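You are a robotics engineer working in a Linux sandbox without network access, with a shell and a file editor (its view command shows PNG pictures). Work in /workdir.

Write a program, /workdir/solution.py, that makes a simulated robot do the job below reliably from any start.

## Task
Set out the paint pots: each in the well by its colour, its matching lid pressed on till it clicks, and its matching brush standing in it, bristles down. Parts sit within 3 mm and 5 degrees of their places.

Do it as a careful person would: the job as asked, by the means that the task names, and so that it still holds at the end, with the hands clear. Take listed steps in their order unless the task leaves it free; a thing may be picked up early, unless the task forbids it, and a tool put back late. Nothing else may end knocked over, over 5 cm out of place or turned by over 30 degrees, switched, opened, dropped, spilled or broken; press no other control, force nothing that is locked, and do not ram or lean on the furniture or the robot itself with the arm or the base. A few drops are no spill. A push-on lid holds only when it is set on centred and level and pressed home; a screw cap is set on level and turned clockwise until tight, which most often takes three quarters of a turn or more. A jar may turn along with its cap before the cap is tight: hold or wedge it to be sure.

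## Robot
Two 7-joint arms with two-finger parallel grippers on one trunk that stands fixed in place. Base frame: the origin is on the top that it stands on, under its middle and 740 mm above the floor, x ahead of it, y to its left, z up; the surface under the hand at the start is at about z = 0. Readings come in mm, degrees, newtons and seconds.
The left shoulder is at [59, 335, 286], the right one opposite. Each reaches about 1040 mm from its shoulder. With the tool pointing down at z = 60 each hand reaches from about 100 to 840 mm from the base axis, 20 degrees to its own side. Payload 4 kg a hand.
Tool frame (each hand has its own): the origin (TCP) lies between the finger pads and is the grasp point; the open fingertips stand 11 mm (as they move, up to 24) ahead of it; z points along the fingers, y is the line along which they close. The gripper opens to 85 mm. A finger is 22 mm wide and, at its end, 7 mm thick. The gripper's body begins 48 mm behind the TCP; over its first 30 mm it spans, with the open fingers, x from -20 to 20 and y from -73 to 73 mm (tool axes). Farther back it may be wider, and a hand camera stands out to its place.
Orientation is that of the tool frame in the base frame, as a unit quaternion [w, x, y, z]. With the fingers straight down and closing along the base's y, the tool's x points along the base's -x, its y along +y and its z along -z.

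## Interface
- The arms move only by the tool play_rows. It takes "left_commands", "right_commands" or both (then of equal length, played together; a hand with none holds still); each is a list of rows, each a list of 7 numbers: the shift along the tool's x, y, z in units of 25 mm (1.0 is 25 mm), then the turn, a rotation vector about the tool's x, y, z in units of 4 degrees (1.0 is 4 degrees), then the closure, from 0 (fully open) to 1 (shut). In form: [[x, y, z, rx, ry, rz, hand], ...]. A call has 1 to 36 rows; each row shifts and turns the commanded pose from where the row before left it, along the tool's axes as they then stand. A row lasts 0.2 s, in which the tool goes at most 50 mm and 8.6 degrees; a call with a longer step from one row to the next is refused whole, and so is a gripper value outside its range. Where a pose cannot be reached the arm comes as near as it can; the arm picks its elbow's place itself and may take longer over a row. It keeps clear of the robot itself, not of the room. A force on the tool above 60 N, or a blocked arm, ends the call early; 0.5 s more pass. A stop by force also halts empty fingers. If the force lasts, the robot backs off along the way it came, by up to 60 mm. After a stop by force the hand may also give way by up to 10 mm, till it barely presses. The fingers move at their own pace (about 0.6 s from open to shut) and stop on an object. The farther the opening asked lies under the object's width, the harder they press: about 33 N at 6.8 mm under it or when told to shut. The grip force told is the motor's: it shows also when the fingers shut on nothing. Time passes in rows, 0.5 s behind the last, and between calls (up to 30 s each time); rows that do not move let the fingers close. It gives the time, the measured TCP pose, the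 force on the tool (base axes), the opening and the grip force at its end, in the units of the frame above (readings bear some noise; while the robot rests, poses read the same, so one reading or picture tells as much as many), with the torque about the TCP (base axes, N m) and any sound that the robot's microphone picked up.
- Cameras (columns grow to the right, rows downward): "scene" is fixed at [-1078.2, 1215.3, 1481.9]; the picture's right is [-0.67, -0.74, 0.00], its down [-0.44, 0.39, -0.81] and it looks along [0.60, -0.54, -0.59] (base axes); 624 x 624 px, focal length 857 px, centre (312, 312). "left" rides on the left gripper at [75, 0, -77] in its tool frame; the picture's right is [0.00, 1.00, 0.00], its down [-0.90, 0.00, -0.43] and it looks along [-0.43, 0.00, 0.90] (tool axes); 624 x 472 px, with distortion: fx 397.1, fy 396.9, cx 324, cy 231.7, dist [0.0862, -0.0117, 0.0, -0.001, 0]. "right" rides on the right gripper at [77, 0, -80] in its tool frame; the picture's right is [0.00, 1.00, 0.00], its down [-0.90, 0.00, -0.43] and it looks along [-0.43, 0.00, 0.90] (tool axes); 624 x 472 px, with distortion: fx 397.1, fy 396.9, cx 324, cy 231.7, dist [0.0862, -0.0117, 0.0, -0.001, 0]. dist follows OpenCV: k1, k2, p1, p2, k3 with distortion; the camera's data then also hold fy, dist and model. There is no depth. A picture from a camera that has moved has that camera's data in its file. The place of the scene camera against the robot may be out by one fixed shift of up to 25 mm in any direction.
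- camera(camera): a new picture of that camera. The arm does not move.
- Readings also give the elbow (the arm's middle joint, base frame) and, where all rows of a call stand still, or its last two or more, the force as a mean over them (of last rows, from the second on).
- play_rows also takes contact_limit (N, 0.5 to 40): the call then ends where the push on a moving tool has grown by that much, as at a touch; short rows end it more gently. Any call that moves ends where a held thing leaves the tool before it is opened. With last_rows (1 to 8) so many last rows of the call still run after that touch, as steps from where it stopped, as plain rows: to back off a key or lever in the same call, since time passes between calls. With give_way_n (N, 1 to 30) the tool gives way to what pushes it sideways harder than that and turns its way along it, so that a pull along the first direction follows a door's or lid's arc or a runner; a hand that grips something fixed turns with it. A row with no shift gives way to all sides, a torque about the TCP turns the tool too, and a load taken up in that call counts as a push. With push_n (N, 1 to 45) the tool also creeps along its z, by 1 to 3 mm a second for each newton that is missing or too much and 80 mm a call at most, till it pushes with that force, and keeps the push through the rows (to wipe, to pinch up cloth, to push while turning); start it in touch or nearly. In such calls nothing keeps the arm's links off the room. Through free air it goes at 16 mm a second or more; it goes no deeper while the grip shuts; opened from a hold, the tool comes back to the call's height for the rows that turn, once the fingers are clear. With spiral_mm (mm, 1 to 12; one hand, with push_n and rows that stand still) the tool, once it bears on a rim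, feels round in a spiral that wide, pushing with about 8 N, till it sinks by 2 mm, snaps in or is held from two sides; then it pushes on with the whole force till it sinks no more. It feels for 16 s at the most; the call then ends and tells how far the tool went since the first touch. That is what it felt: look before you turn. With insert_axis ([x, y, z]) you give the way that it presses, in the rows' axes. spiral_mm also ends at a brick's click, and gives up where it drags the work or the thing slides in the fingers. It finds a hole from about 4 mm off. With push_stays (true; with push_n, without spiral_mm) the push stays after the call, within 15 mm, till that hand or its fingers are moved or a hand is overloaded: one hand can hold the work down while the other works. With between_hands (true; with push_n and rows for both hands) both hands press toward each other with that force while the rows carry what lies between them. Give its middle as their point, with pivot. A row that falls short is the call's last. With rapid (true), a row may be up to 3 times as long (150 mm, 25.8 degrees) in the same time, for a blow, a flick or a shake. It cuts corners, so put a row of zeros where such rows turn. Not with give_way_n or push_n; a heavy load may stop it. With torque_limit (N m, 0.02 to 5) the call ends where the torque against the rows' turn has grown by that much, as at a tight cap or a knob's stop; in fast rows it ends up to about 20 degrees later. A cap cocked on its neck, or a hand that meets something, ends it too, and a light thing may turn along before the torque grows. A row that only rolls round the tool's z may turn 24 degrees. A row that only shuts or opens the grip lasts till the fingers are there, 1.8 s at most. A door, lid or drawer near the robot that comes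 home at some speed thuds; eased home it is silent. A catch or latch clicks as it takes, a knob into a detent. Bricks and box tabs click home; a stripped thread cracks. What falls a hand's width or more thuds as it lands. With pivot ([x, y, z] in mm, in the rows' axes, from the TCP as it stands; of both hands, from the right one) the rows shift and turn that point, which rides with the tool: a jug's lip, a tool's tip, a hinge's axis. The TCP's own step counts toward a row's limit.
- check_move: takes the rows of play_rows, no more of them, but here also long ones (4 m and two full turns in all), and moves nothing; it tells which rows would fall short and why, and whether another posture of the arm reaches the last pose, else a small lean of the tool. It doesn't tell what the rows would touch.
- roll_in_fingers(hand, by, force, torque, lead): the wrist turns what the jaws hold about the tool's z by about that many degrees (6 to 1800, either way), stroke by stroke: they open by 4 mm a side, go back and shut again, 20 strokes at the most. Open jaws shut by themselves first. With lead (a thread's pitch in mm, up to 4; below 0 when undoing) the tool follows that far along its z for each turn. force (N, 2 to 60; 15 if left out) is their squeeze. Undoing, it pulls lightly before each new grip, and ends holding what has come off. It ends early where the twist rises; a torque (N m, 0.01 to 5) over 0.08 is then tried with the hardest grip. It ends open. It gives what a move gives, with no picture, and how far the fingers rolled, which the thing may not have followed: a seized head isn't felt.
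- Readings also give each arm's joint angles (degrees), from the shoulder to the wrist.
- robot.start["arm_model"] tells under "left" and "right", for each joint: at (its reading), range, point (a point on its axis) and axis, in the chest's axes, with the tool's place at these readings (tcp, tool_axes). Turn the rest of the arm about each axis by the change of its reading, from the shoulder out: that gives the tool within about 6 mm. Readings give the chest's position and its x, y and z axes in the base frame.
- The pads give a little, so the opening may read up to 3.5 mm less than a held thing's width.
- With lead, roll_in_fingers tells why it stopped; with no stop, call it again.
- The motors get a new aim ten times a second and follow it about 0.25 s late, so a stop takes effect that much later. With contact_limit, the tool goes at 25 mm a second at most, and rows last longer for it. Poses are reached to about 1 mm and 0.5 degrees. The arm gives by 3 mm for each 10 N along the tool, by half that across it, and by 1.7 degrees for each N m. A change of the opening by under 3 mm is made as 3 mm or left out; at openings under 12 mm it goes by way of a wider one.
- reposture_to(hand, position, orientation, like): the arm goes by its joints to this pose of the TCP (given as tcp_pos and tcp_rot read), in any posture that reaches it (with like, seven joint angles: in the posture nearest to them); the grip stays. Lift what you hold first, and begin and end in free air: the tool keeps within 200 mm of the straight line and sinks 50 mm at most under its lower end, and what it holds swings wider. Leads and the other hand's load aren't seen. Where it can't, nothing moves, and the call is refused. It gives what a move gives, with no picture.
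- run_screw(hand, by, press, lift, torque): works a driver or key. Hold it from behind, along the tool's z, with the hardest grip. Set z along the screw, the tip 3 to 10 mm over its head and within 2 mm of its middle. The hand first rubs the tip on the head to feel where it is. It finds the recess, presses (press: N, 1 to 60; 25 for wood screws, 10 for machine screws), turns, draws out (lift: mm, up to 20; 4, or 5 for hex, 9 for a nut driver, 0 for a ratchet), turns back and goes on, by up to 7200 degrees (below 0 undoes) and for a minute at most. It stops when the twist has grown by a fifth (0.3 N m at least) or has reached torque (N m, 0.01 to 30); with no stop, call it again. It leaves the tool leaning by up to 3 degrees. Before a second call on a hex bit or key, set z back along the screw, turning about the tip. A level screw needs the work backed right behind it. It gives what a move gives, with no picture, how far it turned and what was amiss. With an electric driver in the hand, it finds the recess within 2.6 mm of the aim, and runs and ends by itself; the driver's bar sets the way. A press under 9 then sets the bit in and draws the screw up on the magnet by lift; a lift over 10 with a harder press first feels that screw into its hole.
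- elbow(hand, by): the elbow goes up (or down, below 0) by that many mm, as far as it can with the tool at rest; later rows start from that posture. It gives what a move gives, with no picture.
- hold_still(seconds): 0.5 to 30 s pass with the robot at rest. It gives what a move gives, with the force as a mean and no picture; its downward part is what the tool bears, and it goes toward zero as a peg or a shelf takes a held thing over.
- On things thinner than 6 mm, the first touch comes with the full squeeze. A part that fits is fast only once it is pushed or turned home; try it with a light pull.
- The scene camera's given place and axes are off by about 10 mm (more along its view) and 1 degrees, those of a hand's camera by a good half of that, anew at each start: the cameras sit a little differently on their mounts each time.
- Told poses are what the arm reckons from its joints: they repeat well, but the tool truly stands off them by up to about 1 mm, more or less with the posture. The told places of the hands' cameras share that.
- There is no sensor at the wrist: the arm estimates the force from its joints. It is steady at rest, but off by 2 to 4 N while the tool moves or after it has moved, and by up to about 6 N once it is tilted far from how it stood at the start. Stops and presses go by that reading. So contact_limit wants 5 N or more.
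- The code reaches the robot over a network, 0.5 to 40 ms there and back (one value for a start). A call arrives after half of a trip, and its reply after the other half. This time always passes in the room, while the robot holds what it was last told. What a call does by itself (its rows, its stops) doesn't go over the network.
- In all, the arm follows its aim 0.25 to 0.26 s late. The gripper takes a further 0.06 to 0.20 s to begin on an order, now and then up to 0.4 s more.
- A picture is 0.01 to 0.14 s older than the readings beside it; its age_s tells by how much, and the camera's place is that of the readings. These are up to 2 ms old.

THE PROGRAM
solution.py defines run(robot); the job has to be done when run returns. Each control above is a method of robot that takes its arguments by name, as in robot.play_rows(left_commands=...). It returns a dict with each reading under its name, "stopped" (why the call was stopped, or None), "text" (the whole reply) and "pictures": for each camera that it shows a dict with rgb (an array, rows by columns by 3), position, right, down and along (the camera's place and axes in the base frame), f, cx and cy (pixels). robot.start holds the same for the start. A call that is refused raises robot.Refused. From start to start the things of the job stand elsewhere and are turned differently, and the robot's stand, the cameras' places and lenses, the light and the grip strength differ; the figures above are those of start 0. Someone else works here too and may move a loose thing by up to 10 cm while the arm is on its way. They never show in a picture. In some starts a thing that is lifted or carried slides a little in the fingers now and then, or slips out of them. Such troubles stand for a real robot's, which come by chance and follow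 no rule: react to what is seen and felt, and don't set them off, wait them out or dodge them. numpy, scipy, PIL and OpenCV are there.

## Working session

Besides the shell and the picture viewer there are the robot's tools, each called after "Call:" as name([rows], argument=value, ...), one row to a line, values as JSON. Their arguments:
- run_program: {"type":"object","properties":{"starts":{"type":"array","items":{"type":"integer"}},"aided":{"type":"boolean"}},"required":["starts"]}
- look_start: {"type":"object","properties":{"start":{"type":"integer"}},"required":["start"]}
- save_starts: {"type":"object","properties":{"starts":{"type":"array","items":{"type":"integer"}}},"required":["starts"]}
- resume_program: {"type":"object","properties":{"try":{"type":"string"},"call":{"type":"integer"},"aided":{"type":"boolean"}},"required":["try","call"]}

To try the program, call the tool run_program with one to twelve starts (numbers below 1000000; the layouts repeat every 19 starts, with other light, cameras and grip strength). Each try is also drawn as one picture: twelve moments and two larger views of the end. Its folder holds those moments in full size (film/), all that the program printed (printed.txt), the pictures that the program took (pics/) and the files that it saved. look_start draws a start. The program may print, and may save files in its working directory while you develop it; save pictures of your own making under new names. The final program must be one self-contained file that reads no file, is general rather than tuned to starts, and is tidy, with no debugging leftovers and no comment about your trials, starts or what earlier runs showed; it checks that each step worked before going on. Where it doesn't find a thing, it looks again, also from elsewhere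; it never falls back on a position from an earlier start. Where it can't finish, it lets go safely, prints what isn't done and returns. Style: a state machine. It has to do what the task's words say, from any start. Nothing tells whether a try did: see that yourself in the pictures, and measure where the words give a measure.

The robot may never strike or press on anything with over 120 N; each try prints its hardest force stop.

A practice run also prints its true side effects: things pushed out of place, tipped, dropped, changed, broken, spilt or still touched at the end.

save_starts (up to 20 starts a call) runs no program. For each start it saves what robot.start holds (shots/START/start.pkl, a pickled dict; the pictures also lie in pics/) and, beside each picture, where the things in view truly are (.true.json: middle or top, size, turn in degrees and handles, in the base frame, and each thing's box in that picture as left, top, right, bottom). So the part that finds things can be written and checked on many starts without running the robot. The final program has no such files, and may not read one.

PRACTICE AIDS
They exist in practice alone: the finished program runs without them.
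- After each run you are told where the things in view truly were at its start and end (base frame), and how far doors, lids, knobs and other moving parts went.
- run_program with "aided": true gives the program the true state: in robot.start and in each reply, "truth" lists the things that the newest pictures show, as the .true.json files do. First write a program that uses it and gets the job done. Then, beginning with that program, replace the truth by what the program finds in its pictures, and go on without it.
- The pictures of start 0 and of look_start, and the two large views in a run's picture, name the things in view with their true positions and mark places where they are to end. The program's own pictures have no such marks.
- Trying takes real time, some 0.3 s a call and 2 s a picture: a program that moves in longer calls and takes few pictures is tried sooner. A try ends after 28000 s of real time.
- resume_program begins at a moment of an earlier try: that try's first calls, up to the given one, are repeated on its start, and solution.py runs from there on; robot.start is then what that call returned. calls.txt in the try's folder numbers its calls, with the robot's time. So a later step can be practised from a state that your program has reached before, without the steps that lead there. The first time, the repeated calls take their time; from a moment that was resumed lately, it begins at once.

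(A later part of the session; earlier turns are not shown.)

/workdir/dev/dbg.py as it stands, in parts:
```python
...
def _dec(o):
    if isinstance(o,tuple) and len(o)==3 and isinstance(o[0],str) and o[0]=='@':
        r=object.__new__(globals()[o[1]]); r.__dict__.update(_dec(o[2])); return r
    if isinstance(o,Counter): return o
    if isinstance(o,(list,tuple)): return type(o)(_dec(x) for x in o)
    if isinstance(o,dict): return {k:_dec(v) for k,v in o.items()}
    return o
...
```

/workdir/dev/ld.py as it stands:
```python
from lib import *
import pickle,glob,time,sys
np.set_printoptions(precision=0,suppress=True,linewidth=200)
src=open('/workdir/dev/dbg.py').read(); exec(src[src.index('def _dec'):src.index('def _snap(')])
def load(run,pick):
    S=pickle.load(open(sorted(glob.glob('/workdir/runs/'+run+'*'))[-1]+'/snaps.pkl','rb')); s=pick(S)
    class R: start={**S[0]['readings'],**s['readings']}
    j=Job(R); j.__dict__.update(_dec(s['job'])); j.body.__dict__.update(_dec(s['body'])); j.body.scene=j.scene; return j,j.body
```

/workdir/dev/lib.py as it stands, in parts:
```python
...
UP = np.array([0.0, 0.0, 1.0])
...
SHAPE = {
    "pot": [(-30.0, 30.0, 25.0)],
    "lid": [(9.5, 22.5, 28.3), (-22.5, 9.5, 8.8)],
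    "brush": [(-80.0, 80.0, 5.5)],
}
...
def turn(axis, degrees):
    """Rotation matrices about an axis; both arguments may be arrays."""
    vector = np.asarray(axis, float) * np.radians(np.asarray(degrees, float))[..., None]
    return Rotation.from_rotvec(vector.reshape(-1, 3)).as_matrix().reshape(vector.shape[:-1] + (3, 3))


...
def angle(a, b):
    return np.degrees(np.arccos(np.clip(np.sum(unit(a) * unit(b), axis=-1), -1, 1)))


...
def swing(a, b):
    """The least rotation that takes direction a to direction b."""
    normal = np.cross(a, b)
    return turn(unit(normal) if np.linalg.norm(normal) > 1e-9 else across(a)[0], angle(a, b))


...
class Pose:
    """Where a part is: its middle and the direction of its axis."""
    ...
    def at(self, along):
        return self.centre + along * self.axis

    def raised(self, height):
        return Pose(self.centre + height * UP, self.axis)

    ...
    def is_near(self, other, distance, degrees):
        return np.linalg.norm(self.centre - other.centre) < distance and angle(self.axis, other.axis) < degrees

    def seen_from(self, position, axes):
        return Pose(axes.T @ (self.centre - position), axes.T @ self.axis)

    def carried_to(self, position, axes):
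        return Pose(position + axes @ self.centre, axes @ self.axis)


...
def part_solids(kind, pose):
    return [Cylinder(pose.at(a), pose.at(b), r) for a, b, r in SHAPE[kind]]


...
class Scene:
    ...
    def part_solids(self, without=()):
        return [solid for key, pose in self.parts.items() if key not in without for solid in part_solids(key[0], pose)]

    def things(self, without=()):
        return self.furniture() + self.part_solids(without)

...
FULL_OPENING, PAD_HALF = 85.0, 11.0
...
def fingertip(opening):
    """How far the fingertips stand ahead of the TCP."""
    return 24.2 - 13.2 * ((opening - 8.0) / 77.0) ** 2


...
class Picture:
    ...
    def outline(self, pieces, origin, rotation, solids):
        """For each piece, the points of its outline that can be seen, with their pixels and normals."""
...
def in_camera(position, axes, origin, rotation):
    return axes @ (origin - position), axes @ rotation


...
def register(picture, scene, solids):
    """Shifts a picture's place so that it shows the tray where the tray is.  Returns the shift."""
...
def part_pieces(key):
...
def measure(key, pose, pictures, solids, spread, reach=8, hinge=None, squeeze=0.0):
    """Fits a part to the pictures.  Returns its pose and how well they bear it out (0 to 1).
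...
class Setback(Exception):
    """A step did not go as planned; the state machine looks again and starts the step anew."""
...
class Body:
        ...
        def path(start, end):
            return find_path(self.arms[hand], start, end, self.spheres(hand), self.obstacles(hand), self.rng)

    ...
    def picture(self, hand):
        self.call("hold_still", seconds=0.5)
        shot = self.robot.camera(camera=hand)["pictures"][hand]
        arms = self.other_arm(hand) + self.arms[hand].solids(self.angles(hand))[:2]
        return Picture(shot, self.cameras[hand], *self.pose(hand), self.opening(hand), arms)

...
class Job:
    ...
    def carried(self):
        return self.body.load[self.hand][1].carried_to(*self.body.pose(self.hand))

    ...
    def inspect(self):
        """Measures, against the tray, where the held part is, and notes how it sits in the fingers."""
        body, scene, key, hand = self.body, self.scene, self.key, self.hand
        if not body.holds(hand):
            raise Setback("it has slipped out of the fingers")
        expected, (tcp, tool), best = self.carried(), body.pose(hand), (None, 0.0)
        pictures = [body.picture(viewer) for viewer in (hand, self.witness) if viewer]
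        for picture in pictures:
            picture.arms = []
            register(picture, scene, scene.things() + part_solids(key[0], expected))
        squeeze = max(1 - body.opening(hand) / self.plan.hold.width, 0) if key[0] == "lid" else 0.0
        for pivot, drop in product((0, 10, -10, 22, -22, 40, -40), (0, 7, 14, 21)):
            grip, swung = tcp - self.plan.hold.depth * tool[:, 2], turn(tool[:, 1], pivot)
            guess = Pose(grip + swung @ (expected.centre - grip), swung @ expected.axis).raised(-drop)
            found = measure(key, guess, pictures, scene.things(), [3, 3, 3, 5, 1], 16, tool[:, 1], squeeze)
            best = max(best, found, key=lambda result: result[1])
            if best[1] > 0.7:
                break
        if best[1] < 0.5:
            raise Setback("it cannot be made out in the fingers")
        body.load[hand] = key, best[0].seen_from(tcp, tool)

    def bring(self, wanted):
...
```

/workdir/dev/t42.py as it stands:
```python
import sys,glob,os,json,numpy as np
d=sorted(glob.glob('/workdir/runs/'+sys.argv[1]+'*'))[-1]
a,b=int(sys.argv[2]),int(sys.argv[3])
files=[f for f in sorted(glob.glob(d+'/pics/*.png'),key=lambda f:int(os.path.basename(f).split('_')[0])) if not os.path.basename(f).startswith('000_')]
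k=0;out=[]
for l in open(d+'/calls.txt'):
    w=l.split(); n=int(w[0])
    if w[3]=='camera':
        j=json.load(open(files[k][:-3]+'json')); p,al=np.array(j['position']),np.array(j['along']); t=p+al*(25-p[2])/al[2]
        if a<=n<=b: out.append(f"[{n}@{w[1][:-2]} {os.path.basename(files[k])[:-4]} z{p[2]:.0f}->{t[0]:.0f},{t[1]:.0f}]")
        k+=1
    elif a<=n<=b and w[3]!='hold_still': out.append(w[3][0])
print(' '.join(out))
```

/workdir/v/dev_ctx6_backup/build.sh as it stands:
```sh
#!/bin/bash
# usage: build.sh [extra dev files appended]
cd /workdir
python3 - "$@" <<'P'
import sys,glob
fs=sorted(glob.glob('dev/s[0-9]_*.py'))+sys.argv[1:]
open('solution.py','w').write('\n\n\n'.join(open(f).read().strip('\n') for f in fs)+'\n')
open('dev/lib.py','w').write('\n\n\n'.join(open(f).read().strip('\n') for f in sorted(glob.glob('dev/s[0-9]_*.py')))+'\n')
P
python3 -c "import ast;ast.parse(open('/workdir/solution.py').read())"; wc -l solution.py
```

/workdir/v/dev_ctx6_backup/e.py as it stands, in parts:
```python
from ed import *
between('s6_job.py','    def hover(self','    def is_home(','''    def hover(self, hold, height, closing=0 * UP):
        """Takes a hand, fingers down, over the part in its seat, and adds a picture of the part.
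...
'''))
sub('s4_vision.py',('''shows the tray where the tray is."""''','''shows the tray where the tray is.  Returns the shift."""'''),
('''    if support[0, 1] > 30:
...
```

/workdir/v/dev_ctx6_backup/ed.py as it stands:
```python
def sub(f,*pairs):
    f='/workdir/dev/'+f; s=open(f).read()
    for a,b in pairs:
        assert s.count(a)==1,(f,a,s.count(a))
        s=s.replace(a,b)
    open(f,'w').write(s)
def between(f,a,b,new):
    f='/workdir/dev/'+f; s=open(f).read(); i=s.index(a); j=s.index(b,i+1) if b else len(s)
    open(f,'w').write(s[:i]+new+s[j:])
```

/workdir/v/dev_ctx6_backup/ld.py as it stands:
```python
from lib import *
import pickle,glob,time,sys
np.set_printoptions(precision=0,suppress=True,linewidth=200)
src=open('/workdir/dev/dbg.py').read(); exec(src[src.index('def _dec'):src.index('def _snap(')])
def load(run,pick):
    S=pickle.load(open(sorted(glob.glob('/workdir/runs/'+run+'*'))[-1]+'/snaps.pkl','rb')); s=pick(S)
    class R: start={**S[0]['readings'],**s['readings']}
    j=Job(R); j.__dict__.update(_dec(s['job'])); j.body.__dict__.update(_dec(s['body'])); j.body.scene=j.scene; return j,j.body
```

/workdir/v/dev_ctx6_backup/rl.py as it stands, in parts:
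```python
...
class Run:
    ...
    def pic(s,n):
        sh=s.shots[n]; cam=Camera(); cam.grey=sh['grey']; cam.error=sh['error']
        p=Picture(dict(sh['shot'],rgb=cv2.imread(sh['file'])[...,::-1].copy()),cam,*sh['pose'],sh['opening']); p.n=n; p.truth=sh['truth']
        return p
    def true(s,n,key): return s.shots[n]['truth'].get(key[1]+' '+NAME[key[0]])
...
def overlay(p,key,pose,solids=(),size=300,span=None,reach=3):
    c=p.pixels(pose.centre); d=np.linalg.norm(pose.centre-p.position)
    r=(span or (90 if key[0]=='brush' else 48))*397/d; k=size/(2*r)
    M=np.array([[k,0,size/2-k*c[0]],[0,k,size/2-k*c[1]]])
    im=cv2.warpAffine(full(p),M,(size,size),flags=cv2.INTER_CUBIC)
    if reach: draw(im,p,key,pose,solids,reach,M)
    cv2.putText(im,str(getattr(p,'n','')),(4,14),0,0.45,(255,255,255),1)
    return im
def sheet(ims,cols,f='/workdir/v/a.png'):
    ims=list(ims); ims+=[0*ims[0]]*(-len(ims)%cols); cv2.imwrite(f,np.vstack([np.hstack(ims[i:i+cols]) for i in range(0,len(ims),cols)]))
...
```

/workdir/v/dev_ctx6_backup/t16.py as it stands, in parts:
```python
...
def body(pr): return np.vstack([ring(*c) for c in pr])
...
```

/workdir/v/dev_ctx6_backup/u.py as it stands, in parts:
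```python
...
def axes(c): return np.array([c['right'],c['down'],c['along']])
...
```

View /workdir/v/a.png

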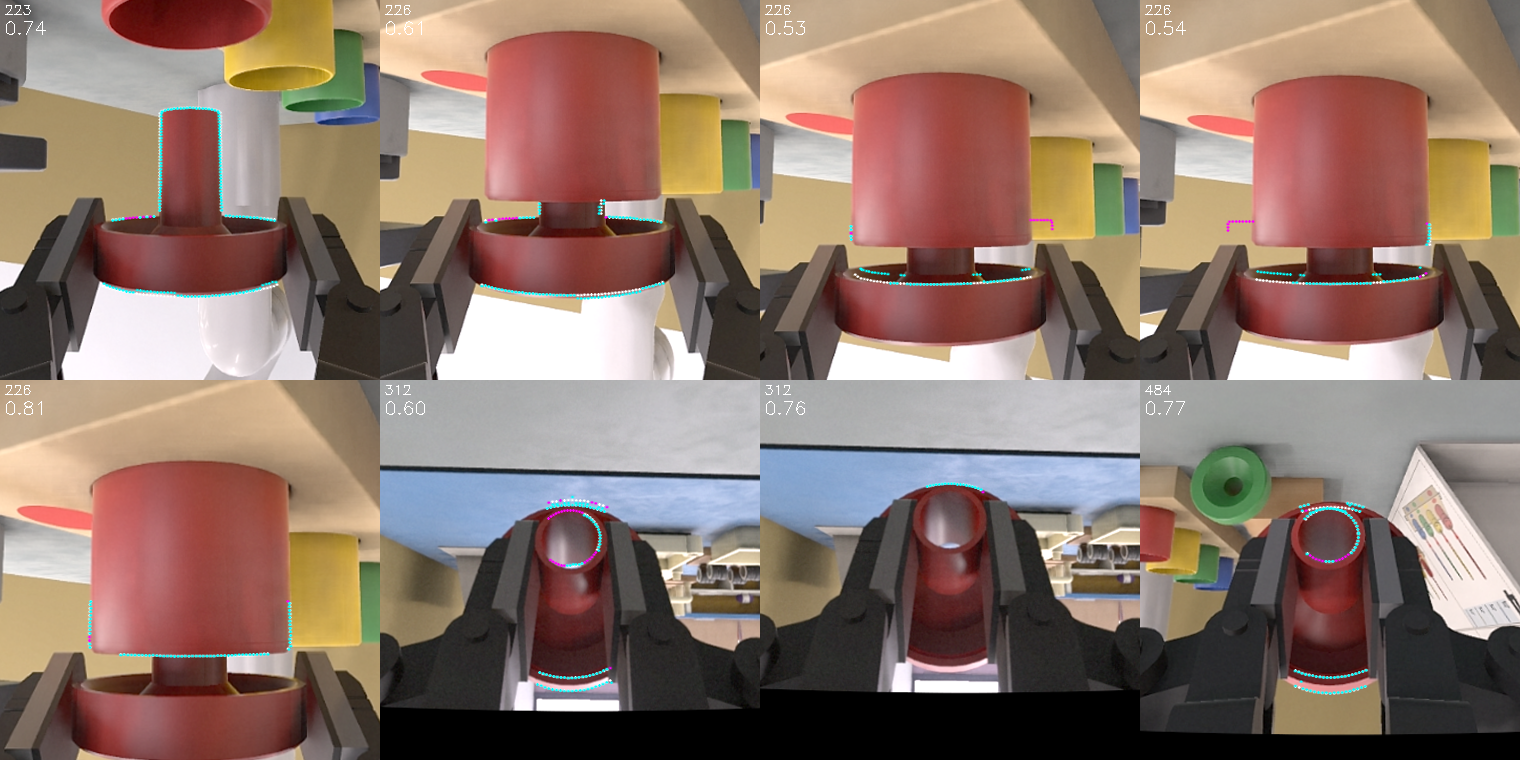

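```bash
cd /workdir/dev; cp lib.py lib_old.py; python3 - <<'P'
from ed import sub
sub('s6_job.py',("""        expected, (tcp, tool), best = self.carried(), body.pose(hand), (None, 0.0)
        pictures = [body.picture(viewer) for viewer in (hand, self.witness) if viewer]
""","""        expected = self.carried()
        pictures = [body.picture(viewer) for viewer in (hand, self.witness) if viewer]
"""),
("""        squeeze = max(1 - body.opening(hand) / self.plan.hold.width, 0) if key[0] == "lid" else 0.0
        for pivot, drop in product((0, 10, -10, 22, -22, 40, -40), (0, 7, 14, 21)):
            grip, swung = tcp - self.plan.hold.depth * tool[:, 2], turn(tool[:, 1], pivot)
            guess = Pose(grip + swung @ (expected.centre - grip), swung @ expected.axis).raised(-drop)
            found = measure(key, guess, pictures, scene.things(), [3, 3, 3, 5, 1], 16, tool[:, 1], squeeze)
            best = max(best, found, key=lambda result: result[1])
            if best[1] > 0.7:
                break
        if best[1] < 0.5:
            raise Setback("it cannot be made out in the fingers")
        body.load[hand] = key, best[0].seen_from(tcp, tool)
""","""        pose, score = in_fingers(key, expected, self.plan.hold, pictures, scene.things())
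        if score < 0.45:
            raise Setback("it cannot be made out in the fingers")
        body.load[hand] = key, pose.seen_from(*body.pose(hand))
"""))
open('s4_vision.py','a').write('''

def between_pads(kind, held, opening):
    """Whether the fingers can have hold of a part whose pose is given in the tool's axes."""
    a, b, _ = min(SHAPE[kind], key=lambda section: abs(2 * section[2] - opening))
    x, y, z = held.at(np.linspace(a, b, 41)[:, None]).T
    return np.any((np.abs(x) < PAD_HALF + 6) & (np.abs(y) < 6) & (z < fingertip(opening) + 6))


def in_fingers(key, expected, hold, pictures, solids):
    """The pose of a held part, which may have swung or slid, and how well the pictures bear it out.

    The first picture is by the hand that holds it.  A pose that hides the part from the cameras counts for less.
    """
    def shown(pose):
        views = [(p, in_camera(p.position, p.axes, pose.centre, swing(UP, pose.axis))) for p in pictures]
        return 1 + sum(len(line[1]) for p, view in views for line in p.outline(part_pieces(key), *view, solids))

    tcp, tool, opening, best = pictures[0].tcp, pictures[0].tool, pictures[0].opening, (None, 0.0)
    grip, squeeze = tcp - hold.depth * tool[:, 2], max(1 - opening / hold.width, 0) * (key[0] == "lid")
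    for pivot, drop in product((0, 10, -10, 22, -22, 40, -40), (0, 7, 14, 21)):
        swung = turn(tool[:, 1], pivot)
        guess = Pose(grip + swung @ (expected.centre - grip), swung @ expected.axis).raised(-drop)
        pose, score = measure(key, guess, pictures, solids, [3, 3, 3, 5, 1], 16, tool[:, 1], squeeze)
        if not pose.is_near(expected, 4, 5):
            score = 0.9 * score * min(1.25 * shown(pose) / shown(expected), 1)
        if score > best[1] and between_pads(key[0], pose.seen_from(tcp, tool), opening):
            best = pose, score
        if best[1] > 0.7:
            break
    return best
''')
P
cd ..; dev/build.sh dev/dbg.py; cd dev; cat > t56.py <<'P'
# replay the first in-hand measurement of each carry/insert/lay state
from rl import *
from ld import _dec
import lib
def old(key,expected,hold,pictures,solids):
    tcp,tool,op=pictures[0].tcp,pictures[0].tool,pictures[0].opening; best=(None,0.)
    squeeze = max(1 - op / hold.width, 0) if key[0] == "lid" else 0.0
    for pivot, drop in product((0, 10, -10, 22, -22, 40, -40), (0, 7, 14)):
        grip, swung = tcp - hold.depth * tool[:, 2], turn(tool[:, 1], pivot)
        guess = Pose(grip + swung @ (expected.centre - grip), swung @ expected.axis).raised(-drop)
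        best = max(best, measure(key, guess, pictures, solids, [3, 3, 3, 5, 1], 16, tool[:, 1], squeeze), key=lambda r:r[1])
        if best[1] > 0.7: break
    return best
part=int(sys.argv[1]); out=[]
D=[d for d in sorted(sum((glob.glob('/workdir/runs/'+a+'*') for a in sys.argv[2:]),[])) if os.path.exists(d+'/snaps.pkl')][part::2]
for d in D:
    try: r=Run(d.split('/')[-1]); S=pickle.load(open(d+'/snaps.pkl','rb'))
    except Exception as e: print(d,e); continue
    for s,nx in zip(S,S[1:]):
        if s['state'] not in('carry','insert','lay'): continue
        J=_dec(s['job']); B=_dec(s['body']); hand=J['hand']; key=J['key']; scene=J['scene']
        ns=[n for n in sorted(r.shots) if s['n']<n<=nx['n']]
        own=[n for n in ns if r.shots[n]['hand']==hand and r.shots[n]['opening']<60]
        if not own or not B['load'][hand] or r.shots[own[0]]['opening']<5: continue
        use=[own[0]]+[n for n in ns if n==own[0]+2 and r.shots[n]['hand']!=hand]
        P=[r.pic(n) for n in use]; exp=B['load'][hand][1].carried_to(P[0].tcp,P[0].tool)
        for p in P: register(p,scene,scene.things()+part_solids(key[0],exp))
        a=in_fingers(key,exp,J['plan'].hold,P,scene.things())
        if a[0] is not None and a[1]>.7 and a[0].is_near(exp,4,5): out.append(a[1]); continue
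        b=old(key,exp,J['plan'].hold,P,scene.things()); t=r.true(use[0],key)
        f=lambda x: 'None' if x[0] is None else f"{x[1]:.2f} d{np.linalg.norm(x[0].centre-exp.centre):.0f} a{angle(x[0].axis,exp.axis):.0f}"+(f" err{np.linalg.norm(x[0].centre-t['centre']):.0f}" if t else '')
        print(d.split('/')[-1],s['state'],key[1][0]+key[0],use,'new',f(a),'| old',f(b),flush=True)
print(len(out),'plain; percentiles',np.round(100*np.percentile(out,[0,5,50])))
P
ls ../runs | cut -c1-3 | uniq -c | tr '\n' ' '; (timeout 560 python3 t56.py 0 01[5-9] 02 03 > /tmp/o1 2>&1 & timeout 560 python3 t56.py 1 01[5-9] 02 03 > /tmp/o2 2>&1; wait); cat /tmp/o1 /tmp/o2
```

```text
2127 solution.py
      1 002       1 004       1 005       1 006       2 007       9 008       1 009       1 010       2 011       1 012       1 013       1 014       1 015       6 016       1 017       1 018       6 019       7 020       6 021       1 022       1 023      10 024       6 025       1 026      10 027       2 028       8 029       6 030       1 031      10 032 022_start306 carry rbrush [517, 519] new 0.68 d5 a4 err2 | old 0.75 d5 a4 err2
025_start313 insert ylid [390] new 0.64 d0 a0 err1 | old 0.64 d0 a0 err1
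029_start404 lay rpot [105] new 0.76 d2 a6 err2 | old 0.84 d2 a6 err2
029_start404 lay gpot [250] new 0.65 d2 a1 err2 | old 0.65 d2 a1 err2
029_start406 lay rpot [106] new 0.66 d3 a6 err2 | old 0.74 d3 a6 err2
030_start1017 carry ybrush [430, 432] new 0.70 d2 a0 | old 0.70 d2 a0
032_start606 carry gpot [222] new 0.78 d0 a6 | old 0.87 d0 a6
032_start606 insert ylid [373] new 0.70 d0 a0 | old 0.70 d0 a0
032_start610 insert ylid [310] new 0.68 d0 a0 | old 0.68 d0 a0
304 plain; percentiles [70. 74. 86.]
023_start306 lay glid [559] new 0.64 d5 a5 err2 | old 0.71 d5 a5 err2
025_start314 insert ylid [411] new 0.68 d7 a0 err7 | old 0.75 d7 a0 err7
028_start1011 carry bbrush [737, 739] new 0.73 d4 a1 err1 | old 0.81 d4 a1 err1
029_start405 lay ypot [166] new 0.55 d2 a1 err1 | old 0.55 d2 a1 err1
029_start405 lay gpot [208] new 0.63 d3 a7 err3 | old 0.76 d3 a7 err3
030_start1011 carry rbrush [377, 379] new 0.78 d4 a1 | old 0.87 d4 a1
030_start1011 carry bbrush [687, 689] new 0.71 d5 a1 | old 0.79 d5 a1
032_start601 carry ylid [250] new 0.68 d0 a0 | old 0.68 d0 a0
032_start601 insert ylid [253] new 0.64 d1 a1 | old 0.64 d1 a1
032_start603 carry ypot [131] new 0.88 d22 a1 | old 0.97 d22 a1
032_start607 carry bpot [183] new 0.88 d5 a0 | old 0.97 d5 a0
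032_start607 insert glid [285] new 0.68 d1 a0 | old 0.68 d1 a0
032_start609 insert rlid [226] new 0.69 d2 a1 | old 0.69 d2 a1
032_start609 lay rlid [312] new 0.62 d2 a1 | old 0.76 d6 a42
032_start609 lay rlid [340] new 0.46 d4 a1 | old 0.76 d6 a42
032_start609 lay rlid [368] new 0.55 d2 a1 | old 0.76 d6 a42
032_start609 lay rlid [396] new 0.57 d2 a2 | old 0.80 d6 a42
032_start609 lay rlid [424] new 0.57 d5 a26 | old 0.75 d6 a42
032_start609 lay rlid [452] new 0.53 d4 a26 | old 0.76 d6 a42
300 plain; percentiles [70. 76. 88.]
```

```bash
cd /workdir/dev; cat > t57.py <<'P'
from rl import *
from ld import _dec
import lib
ims=[]
for run,n in [a.split(':') for a in sys.argv[1:]]:
    n=int(n); r=Run(run); S=pickle.load(open(r.dir+'/snaps.pkl','rb')); s=[s for s in S if s['n']<n][-1]
    J=_dec(s['job']); B=_dec(s['body']); hand=J['hand']; key=J['key']; scene=J['scene']
    p=r.pic(n); exp=B['load'][hand][1].carried_to(p.tcp,p.tool); register(p,scene,scene.things()+part_solids(key[0],exp))
    hold=J['plan'].hold; sq=max(1 - p.opening / hold.width, 0) if key[0] == "lid" else 0.0
    a=in_fingers(key,exp,hold,[p],scene.things()); b=measure(key,exp,[p],scene.things(),[3,3,3,5,1],16,p.tool[:,1],sq)
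    for P,sc in ((exp,0),b,a):
        im=overlay(p,key,P,scene.things(),size=330,span=50); cv2.putText(im,f'{sc:.2f} d{np.linalg.norm(P.centre-exp.centre):.0f} a{angle(P.axis,exp.axis):.0f}',(4,34),0,0.6,(255,255,255),1); ims.append(im)
sheet(ims,3)
P
python3 t57.py 032_start609:424 032_start609:340 025_start314:411
```

```text
(no output)
```

View /workdir/v/a.png

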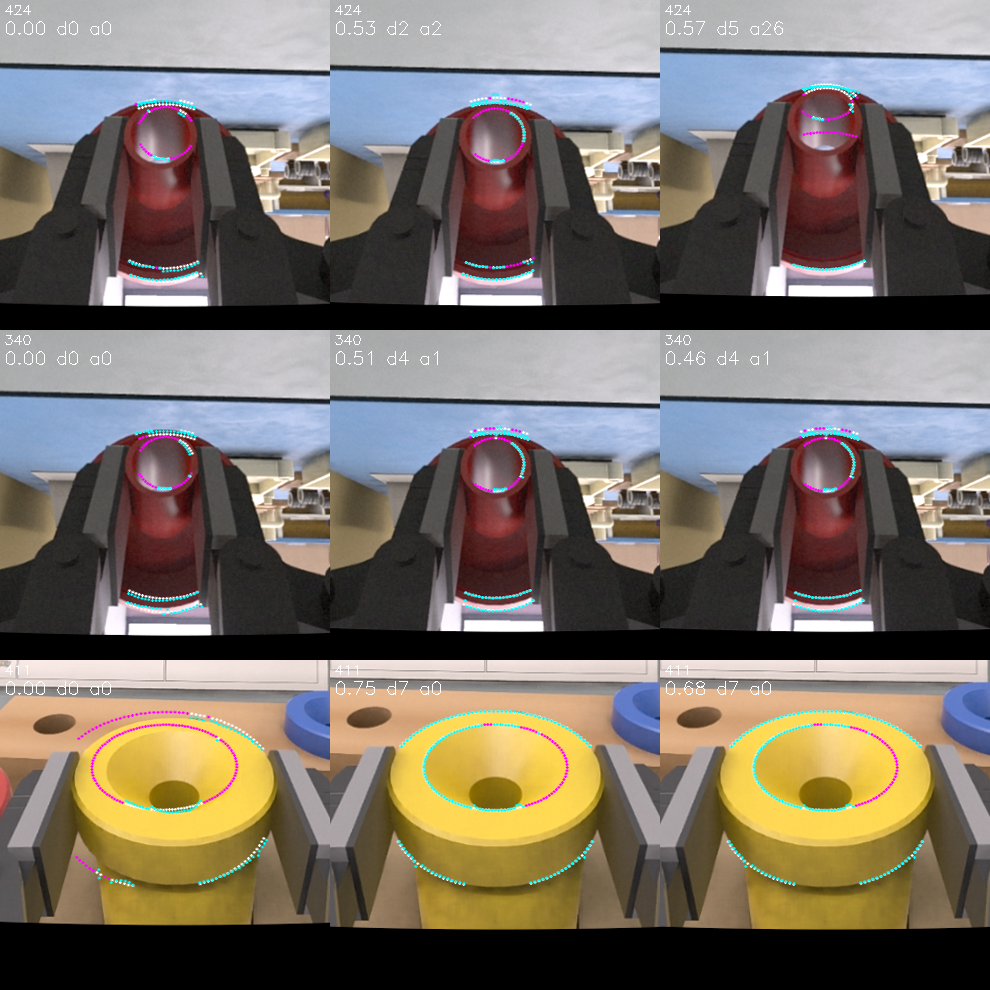

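```bash
cd /workdir/dev; python3 - <<'P'
from ed import sub
sub('s4_vision.py',("""        if not pose.is_near(expected, 4, 5):
            score = 0.9 * score * min(1.25 * shown(pose) / shown(expected), 1)
""","""        score *= min(1.25 * shown(pose) / shown(expected), 1)
        score -= (np.linalg.norm(pose.centre - expected.centre) + angle(pose.axis, expected.axis)) / 200
"""),("""        if best[1] > 0.7:
            break
    return best
""","""        if best[1] > 0.68:
            break
    return best
"""),("""    The first picture is by the hand that holds it.  A pose that hides the part from the cameras counts for less.
""","""    The first picture is by the hand that holds it.  A pose counts for less if it is far from the
    expected one, or if it would hide the part from the cameras.
"""))
P
cd ..; dev/build.sh dev/dbg.py; sed -n 47,59p runs/032_start608/log.txt | cut -c1-250; sed -n 43,55p runs/032_start610/log.txt | cut -c1-250; sed -n 352,378p runs/032_start602/log.txt | cut -c1-200;  sed -n 108,123p runs/032_start606/log.txt | cut -c1-200; cd dev; sed -i 's/a\[1\]>.7 and/a[1]>.62 and/' t56.py; (timeout 500 python3 t56.py 0 01[5-9] 02 03 > /tmp/o1 2>&1 & timeout 500 python3 t56.py 1 01[5-9] 02 03 > /tmp/o2 2>&1; wait); cat /tmp/o1 /tmp/o2
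```

```text
2128 solution.py
PICK ('pot', 'red') cpu 14
  #93 t187 repo l  [360.3 329.  635.4] F [-0.9 -3.4 -3.6] w 85.2 0.1 
  #94 t190 repo r  [510.1 -73.4 430.1] F [-1.  -2.5  0. ] w 85.2 0.0 
  #95 t193 repo r  [364.6 170.4 108. ] F [-0.4 -0.8  0.6] w 85.2 0.1 
  #96 t194 play r  [364.6 170.4 108. ] F [-0.4 -0.8  0.5] w 74.5 0.0 
   pick ('pot', 'red') pics [92, 98] at [364.9 171.3  31.3] ax [-0.1  0.  57.3] moved [0.2 0.4 1.3] 0.1 score 0.99
  #99 t195 play r  [365.2 171.   95.4] F [-1.4 -1.5  1.7] w 74.5 0.1 
  #100 t198 play r {'contact_limit': 6} [365.2 171.1  50.8] F [ 1.  -1.8  0.9] w 74.0 0.1 
  #101 t199 play r  [365.2 171.2  50.7] F [ 1.  -2.1  0.4] w 50.0 18.8 
  #102 t200 play r  [365.3 171.2 112. ] F [-0.3 -1.9  1.2] w 46.0 0.0 stopped in row 5 (right hand): the held thing left the tool; the commanded pose is now the measured one stopped in row 5 (right hand): the held thing left the tool; the commanded p
  #103 t202 play r  [365.1 171.3 143.6] F [ 1.2 -1.3  0.9] w 46.0 0.1 
  SETBACK it did not come up with the hand
RECOVER ('pot', 'red') cpu 14
  #89 t164 repo l  [463.9 232.1 203.7] F [1.  0.9 0.9] w 85.1 0.0 
   locate ('pot', 'red') pics [91] at [485.1 256.3  31. ] ax [-0.1  0.1 57.3] moved [-1.2  0.5  0.8] 0.4 score 0.96
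   plan left 20 0 lean 0.0 cost 0.7 to [310.3 139.6  38. ]
PICK ('pot', 'red') cpu 14
  #92 t167 repo l  [485.4 256.4 107.9] F [2.3 0.4 0. ] w 85.1 0.1 
  #93 t168 play l  [484.6 255.8 107.9] F [2.3 0.1 0.4] w 74.5 0.0 
   pick ('pot', 'red') pics [91, 95] at [485.  256.1  31.1] ax [-0.1  0.  57.3] moved [-0.1 -0.2  1.1] 0.1 score 0.99
  #96 t170 play l  [485.3 255.8  95.3] F [-0.8 -0.2 -0.3] w 74.5 0.1 
  #97 t172 play l {'contact_limit': 6} [484.9 255.8  50.4] F [ 1.2 -1.2  2.5] w 74.5 0.0 
  #98 t173 play l  [484.9 255.9  50.4] F [ 0.8 -1.   2.2] w 50.1 18.9 
  #99 t176 play l  [484.6 256.1 144.9] F [ 1.8 -0.8 -1. ] w 46.5 0.1 stopped in row 7 (left hand): the held thing left the tool; the commanded pose is now the measured one stopped in row 7 (left hand): the held thing left the tool; the commanded pose
  SETBACK it did not come up with the hand
RECOVER ('pot', 'red') cpu 14
   locate ('brush', 'red') pics [350] at [ 111.2 -543.9   24. ] ax [57.1 -5.1  0.6] moved [-1.1 -0.5 -0. ] 1.1 score 0.61
   plan right 22 -16 lean 90.0 cost 4.6 to [209.7 -10.   98. ]
PICK ('brush', 'red') cpu 29
  #351 t547 repo r  [ 163.5 -552.6  158.9] F [-1.  -0.4  0.4] w 85.2 0.0 
  #352 t552 repo r  [ 135.7 -561.4  121.4] F [-1.2 -0.8  0.3] w 85.2 0.1 
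  #353 t553 play r  [ 135.6 -561.7  121.6] F [-1.3  0.5  0.7] w 32.5 0.0 
   pick ('brush', 'red') pics [350, 355] at [ 159.8 -548.6   23.7] ax [-57.    5.4  -0.2] moved [ 0.9 -0.1 -0.3] 0.2 score 0.92
  #356 t556 play r  [ 136.5 -561.3   82.8] F [-0.1 -0.5 -0.5] w 32.5 0.0 
  #357 t558 play r {'contact_limit': 6} [ 137.7 -550.2   39.6] F [-0.1 -0.2  1.2] w 32.5 0.0 
  #358 t559 play r  [ 137.7 -550.3   39.8] F [-0.2 -0.3  1.5] w 10.8 37.5 
  #359 t561 play r  [ 137.8 -550.1  119.9] F [-0.2  1.3 -0.1] w 10.8 37.9 
CARRY ('brush', 'red') cpu 29
  #360 t568 repo r  [ 363.1 -547.3  351.2] F [-0.1  0.9 -1.3] w 10.8 38.1 
  #361 t574 repo r  [ 360.1 -328.4  634.7] F [ 0.7 -0.2 -0.5] w 10.8 37.9 
  #362 t579 repo r  [ 628.3 -318.9  555.5] F [ 1.8 -1.6 -2. ] w 10.8 36.9 
  SETBACK no free path for the right arm
RECOVER ('brush', 'red') cpu 31
CARRY ('brush', 'red') cpu 31
  #363 t582 repo r  [ 600.8 -324.7  467.2] F [ 0.8 -1.6 -0.8] w 10.8 37.7 
  #364 t584 repo r  [ 524.6 -107.9  376.5] F [ 0.  -0.3  0.5] w 10.8 37.6 
  #365 t587 repo r  [307.3 -44.8 336.2] F [ 2.2 -3.1  0.2] w 10.8 37.7 
  #366 t589 repo r  [219.2 -22.4 195.2] F [ 0.8 -0.8  1.2] w 10.8 38.3 
  #367 t590 repo l  [353.8 336.4 597.3] F [-1.6  1.2 -0.9] w 42.0 0.0 
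  #368 t598 repo l  [261.4  80.6 224.5] F [ 1.6  1.1 -0.1] w 42.0 0.0 
  #369 t600 play l  [261.7  80.1 224.8] F [1.7 1.1 0.2] w 85.2 0.0 
   register 373 [-0. -0. -0.]
   register 375 [ 0.1 -0.4 -0.6]
  #142 t258 repo l  [320.1 451.9 203.8] F [-1.1  0.5 -3.4] w 74.0 0.1 
  #143 t259 play l  [320.1 451.4 203.7] F [ 0.1  1.7 -1.2] w 84.8 0.0 
   locate ('pot', 'green') pics [145] at [349.3 444.3  30.2] ax [ 0.3  0.  57.3] moved [-0.1  0.2  0.6] 0.6 score 0.95
   plan left 20 0 lean 0.0 cost 1.3 to [309.6 -20.2  38. ]
PICK ('pot', 'green') cpu 16
  #146 t263 repo l  [349.4 444.5 107.6] F [-0.8  1.5 -1.9] w 84.8 0.1 
  #147 t264 play l  [349.3 444.4 107.5] F [-0.7  1.5 -2. ] w 74.0 0.1 
   pick ('pot', 'green') pics [145, 149] at [349.3 444.4  30.9] ax [ 0.2  0.  57.3] moved [-0.   0.   0.9] 0.2 score 0.99
  #150 t266 play l  [349.3 444.5  94.8] F [-1.6  2.9 -2. ] w 74.0 0.0 
  #151 t268 play l {'contact_limit': 6} [349.  444.1  49.3] F [ 1.8  0.1 -0.3] w 74.0 0.1 
  #152 t270 play l  [349.2 443.9  50.6] F [-0.6 -0.1  3.4] w 50.0 18.2 
  #153 t272 play l  [349.3 444.6 144.2] F [-0.9  1.2 -2. ] w 50.0 18.0 
CARRY ('pot', 'green') cpu 16
  #154 t274 repo l  [416.7 243.6 145.6] F [-0.3  1.5 -0.3] w 45.2 0.1 stopped (left hand): the held thing left the tool; the commanded pose is now the measured one heard: thud stopped (left hand): the
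  SETBACK the left arm was stopped: stopped (left hand): the held thing left the tool; the commanded pose is now the measured one
RECOVER ('pot', 'green') cpu 16
022_start306 carry rbrush [517, 519] new 0.71 d5 a4 err2 | old 0.75 d5 a4 err2
029_start404 lay rpot [105] new 0.80 d2 a6 err2 | old 0.84 d2 a6 err2
029_start406 lay rpot [106] new 0.69 d3 a6 err2 | old 0.74 d3 a6 err2
032_start606 carry gpot [222] new 0.84 d0 a6 | old 0.87 d0 a6
309 plain; percentiles [64. 72. 86.]
023_start306 lay glid [559] new 0.66 d5 a5 err2 | old 0.71 d5 a5 err2
025_start314 insert ylid [411] new 0.72 d7 a0 err7 | old 0.75 d7 a0 err7
028_start1011 carry bbrush [737, 739] new 0.79 d4 a1 err1 | old 0.81 d4 a1 err1
029_start405 lay ypot [166] new 0.54 d2 a1 err1 | old 0.55 d2 a1 err1
029_start405 lay gpot [208] new 0.65 d3 a7 err3 | old 0.76 d3 a7 err3
030_start1011 carry rbrush [377, 379] new 0.84 d4 a1 | old 0.87 d4 a1
030_start1011 carry bbrush [687, 689] new 0.76 d5 a1 | old 0.79 d5 a1
032_start603 carry ypot [131] new 0.86 d22 a1 | old 0.97 d22 a1
032_start607 carry bpot [183] new 0.95 d5 a0 | old 0.97 d5 a0
032_start609 lay rlid [312] new 0.61 d2 a1 | old 0.76 d6 a42
032_start609 lay rlid [340] new 0.48 d4 a1 | old 0.76 d6 a42
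032_start609 lay rlid [368] new 0.54 d2 a1 | old 0.76 d6 a42
032_start609 lay rlid [396] new 0.55 d2 a2 | old 0.80 d6 a42
032_start609 lay rlid [424] new 0.51 d2 a2 | old 0.75 d6 a42
032_start609 lay rlid [452] new 0.44 d3 a1 | old 0.76 d6 a42
304 plain; percentiles [64. 75. 87.]
```

```bash
cd /workdir; python3 dev/t42.py 032_start610 630 662
```

```text
p p p p p p p r p [641@1041 698_right z303->302,-155] r r p [646@1049 704_left z301->365,-110] r p [650@1055 708_left z325->439,76] r [653@1059 711_left z324->376,226] r r p [658@1069 716_right z325->347,-202] r [661@1073 719_right z325->444,-69] r
```

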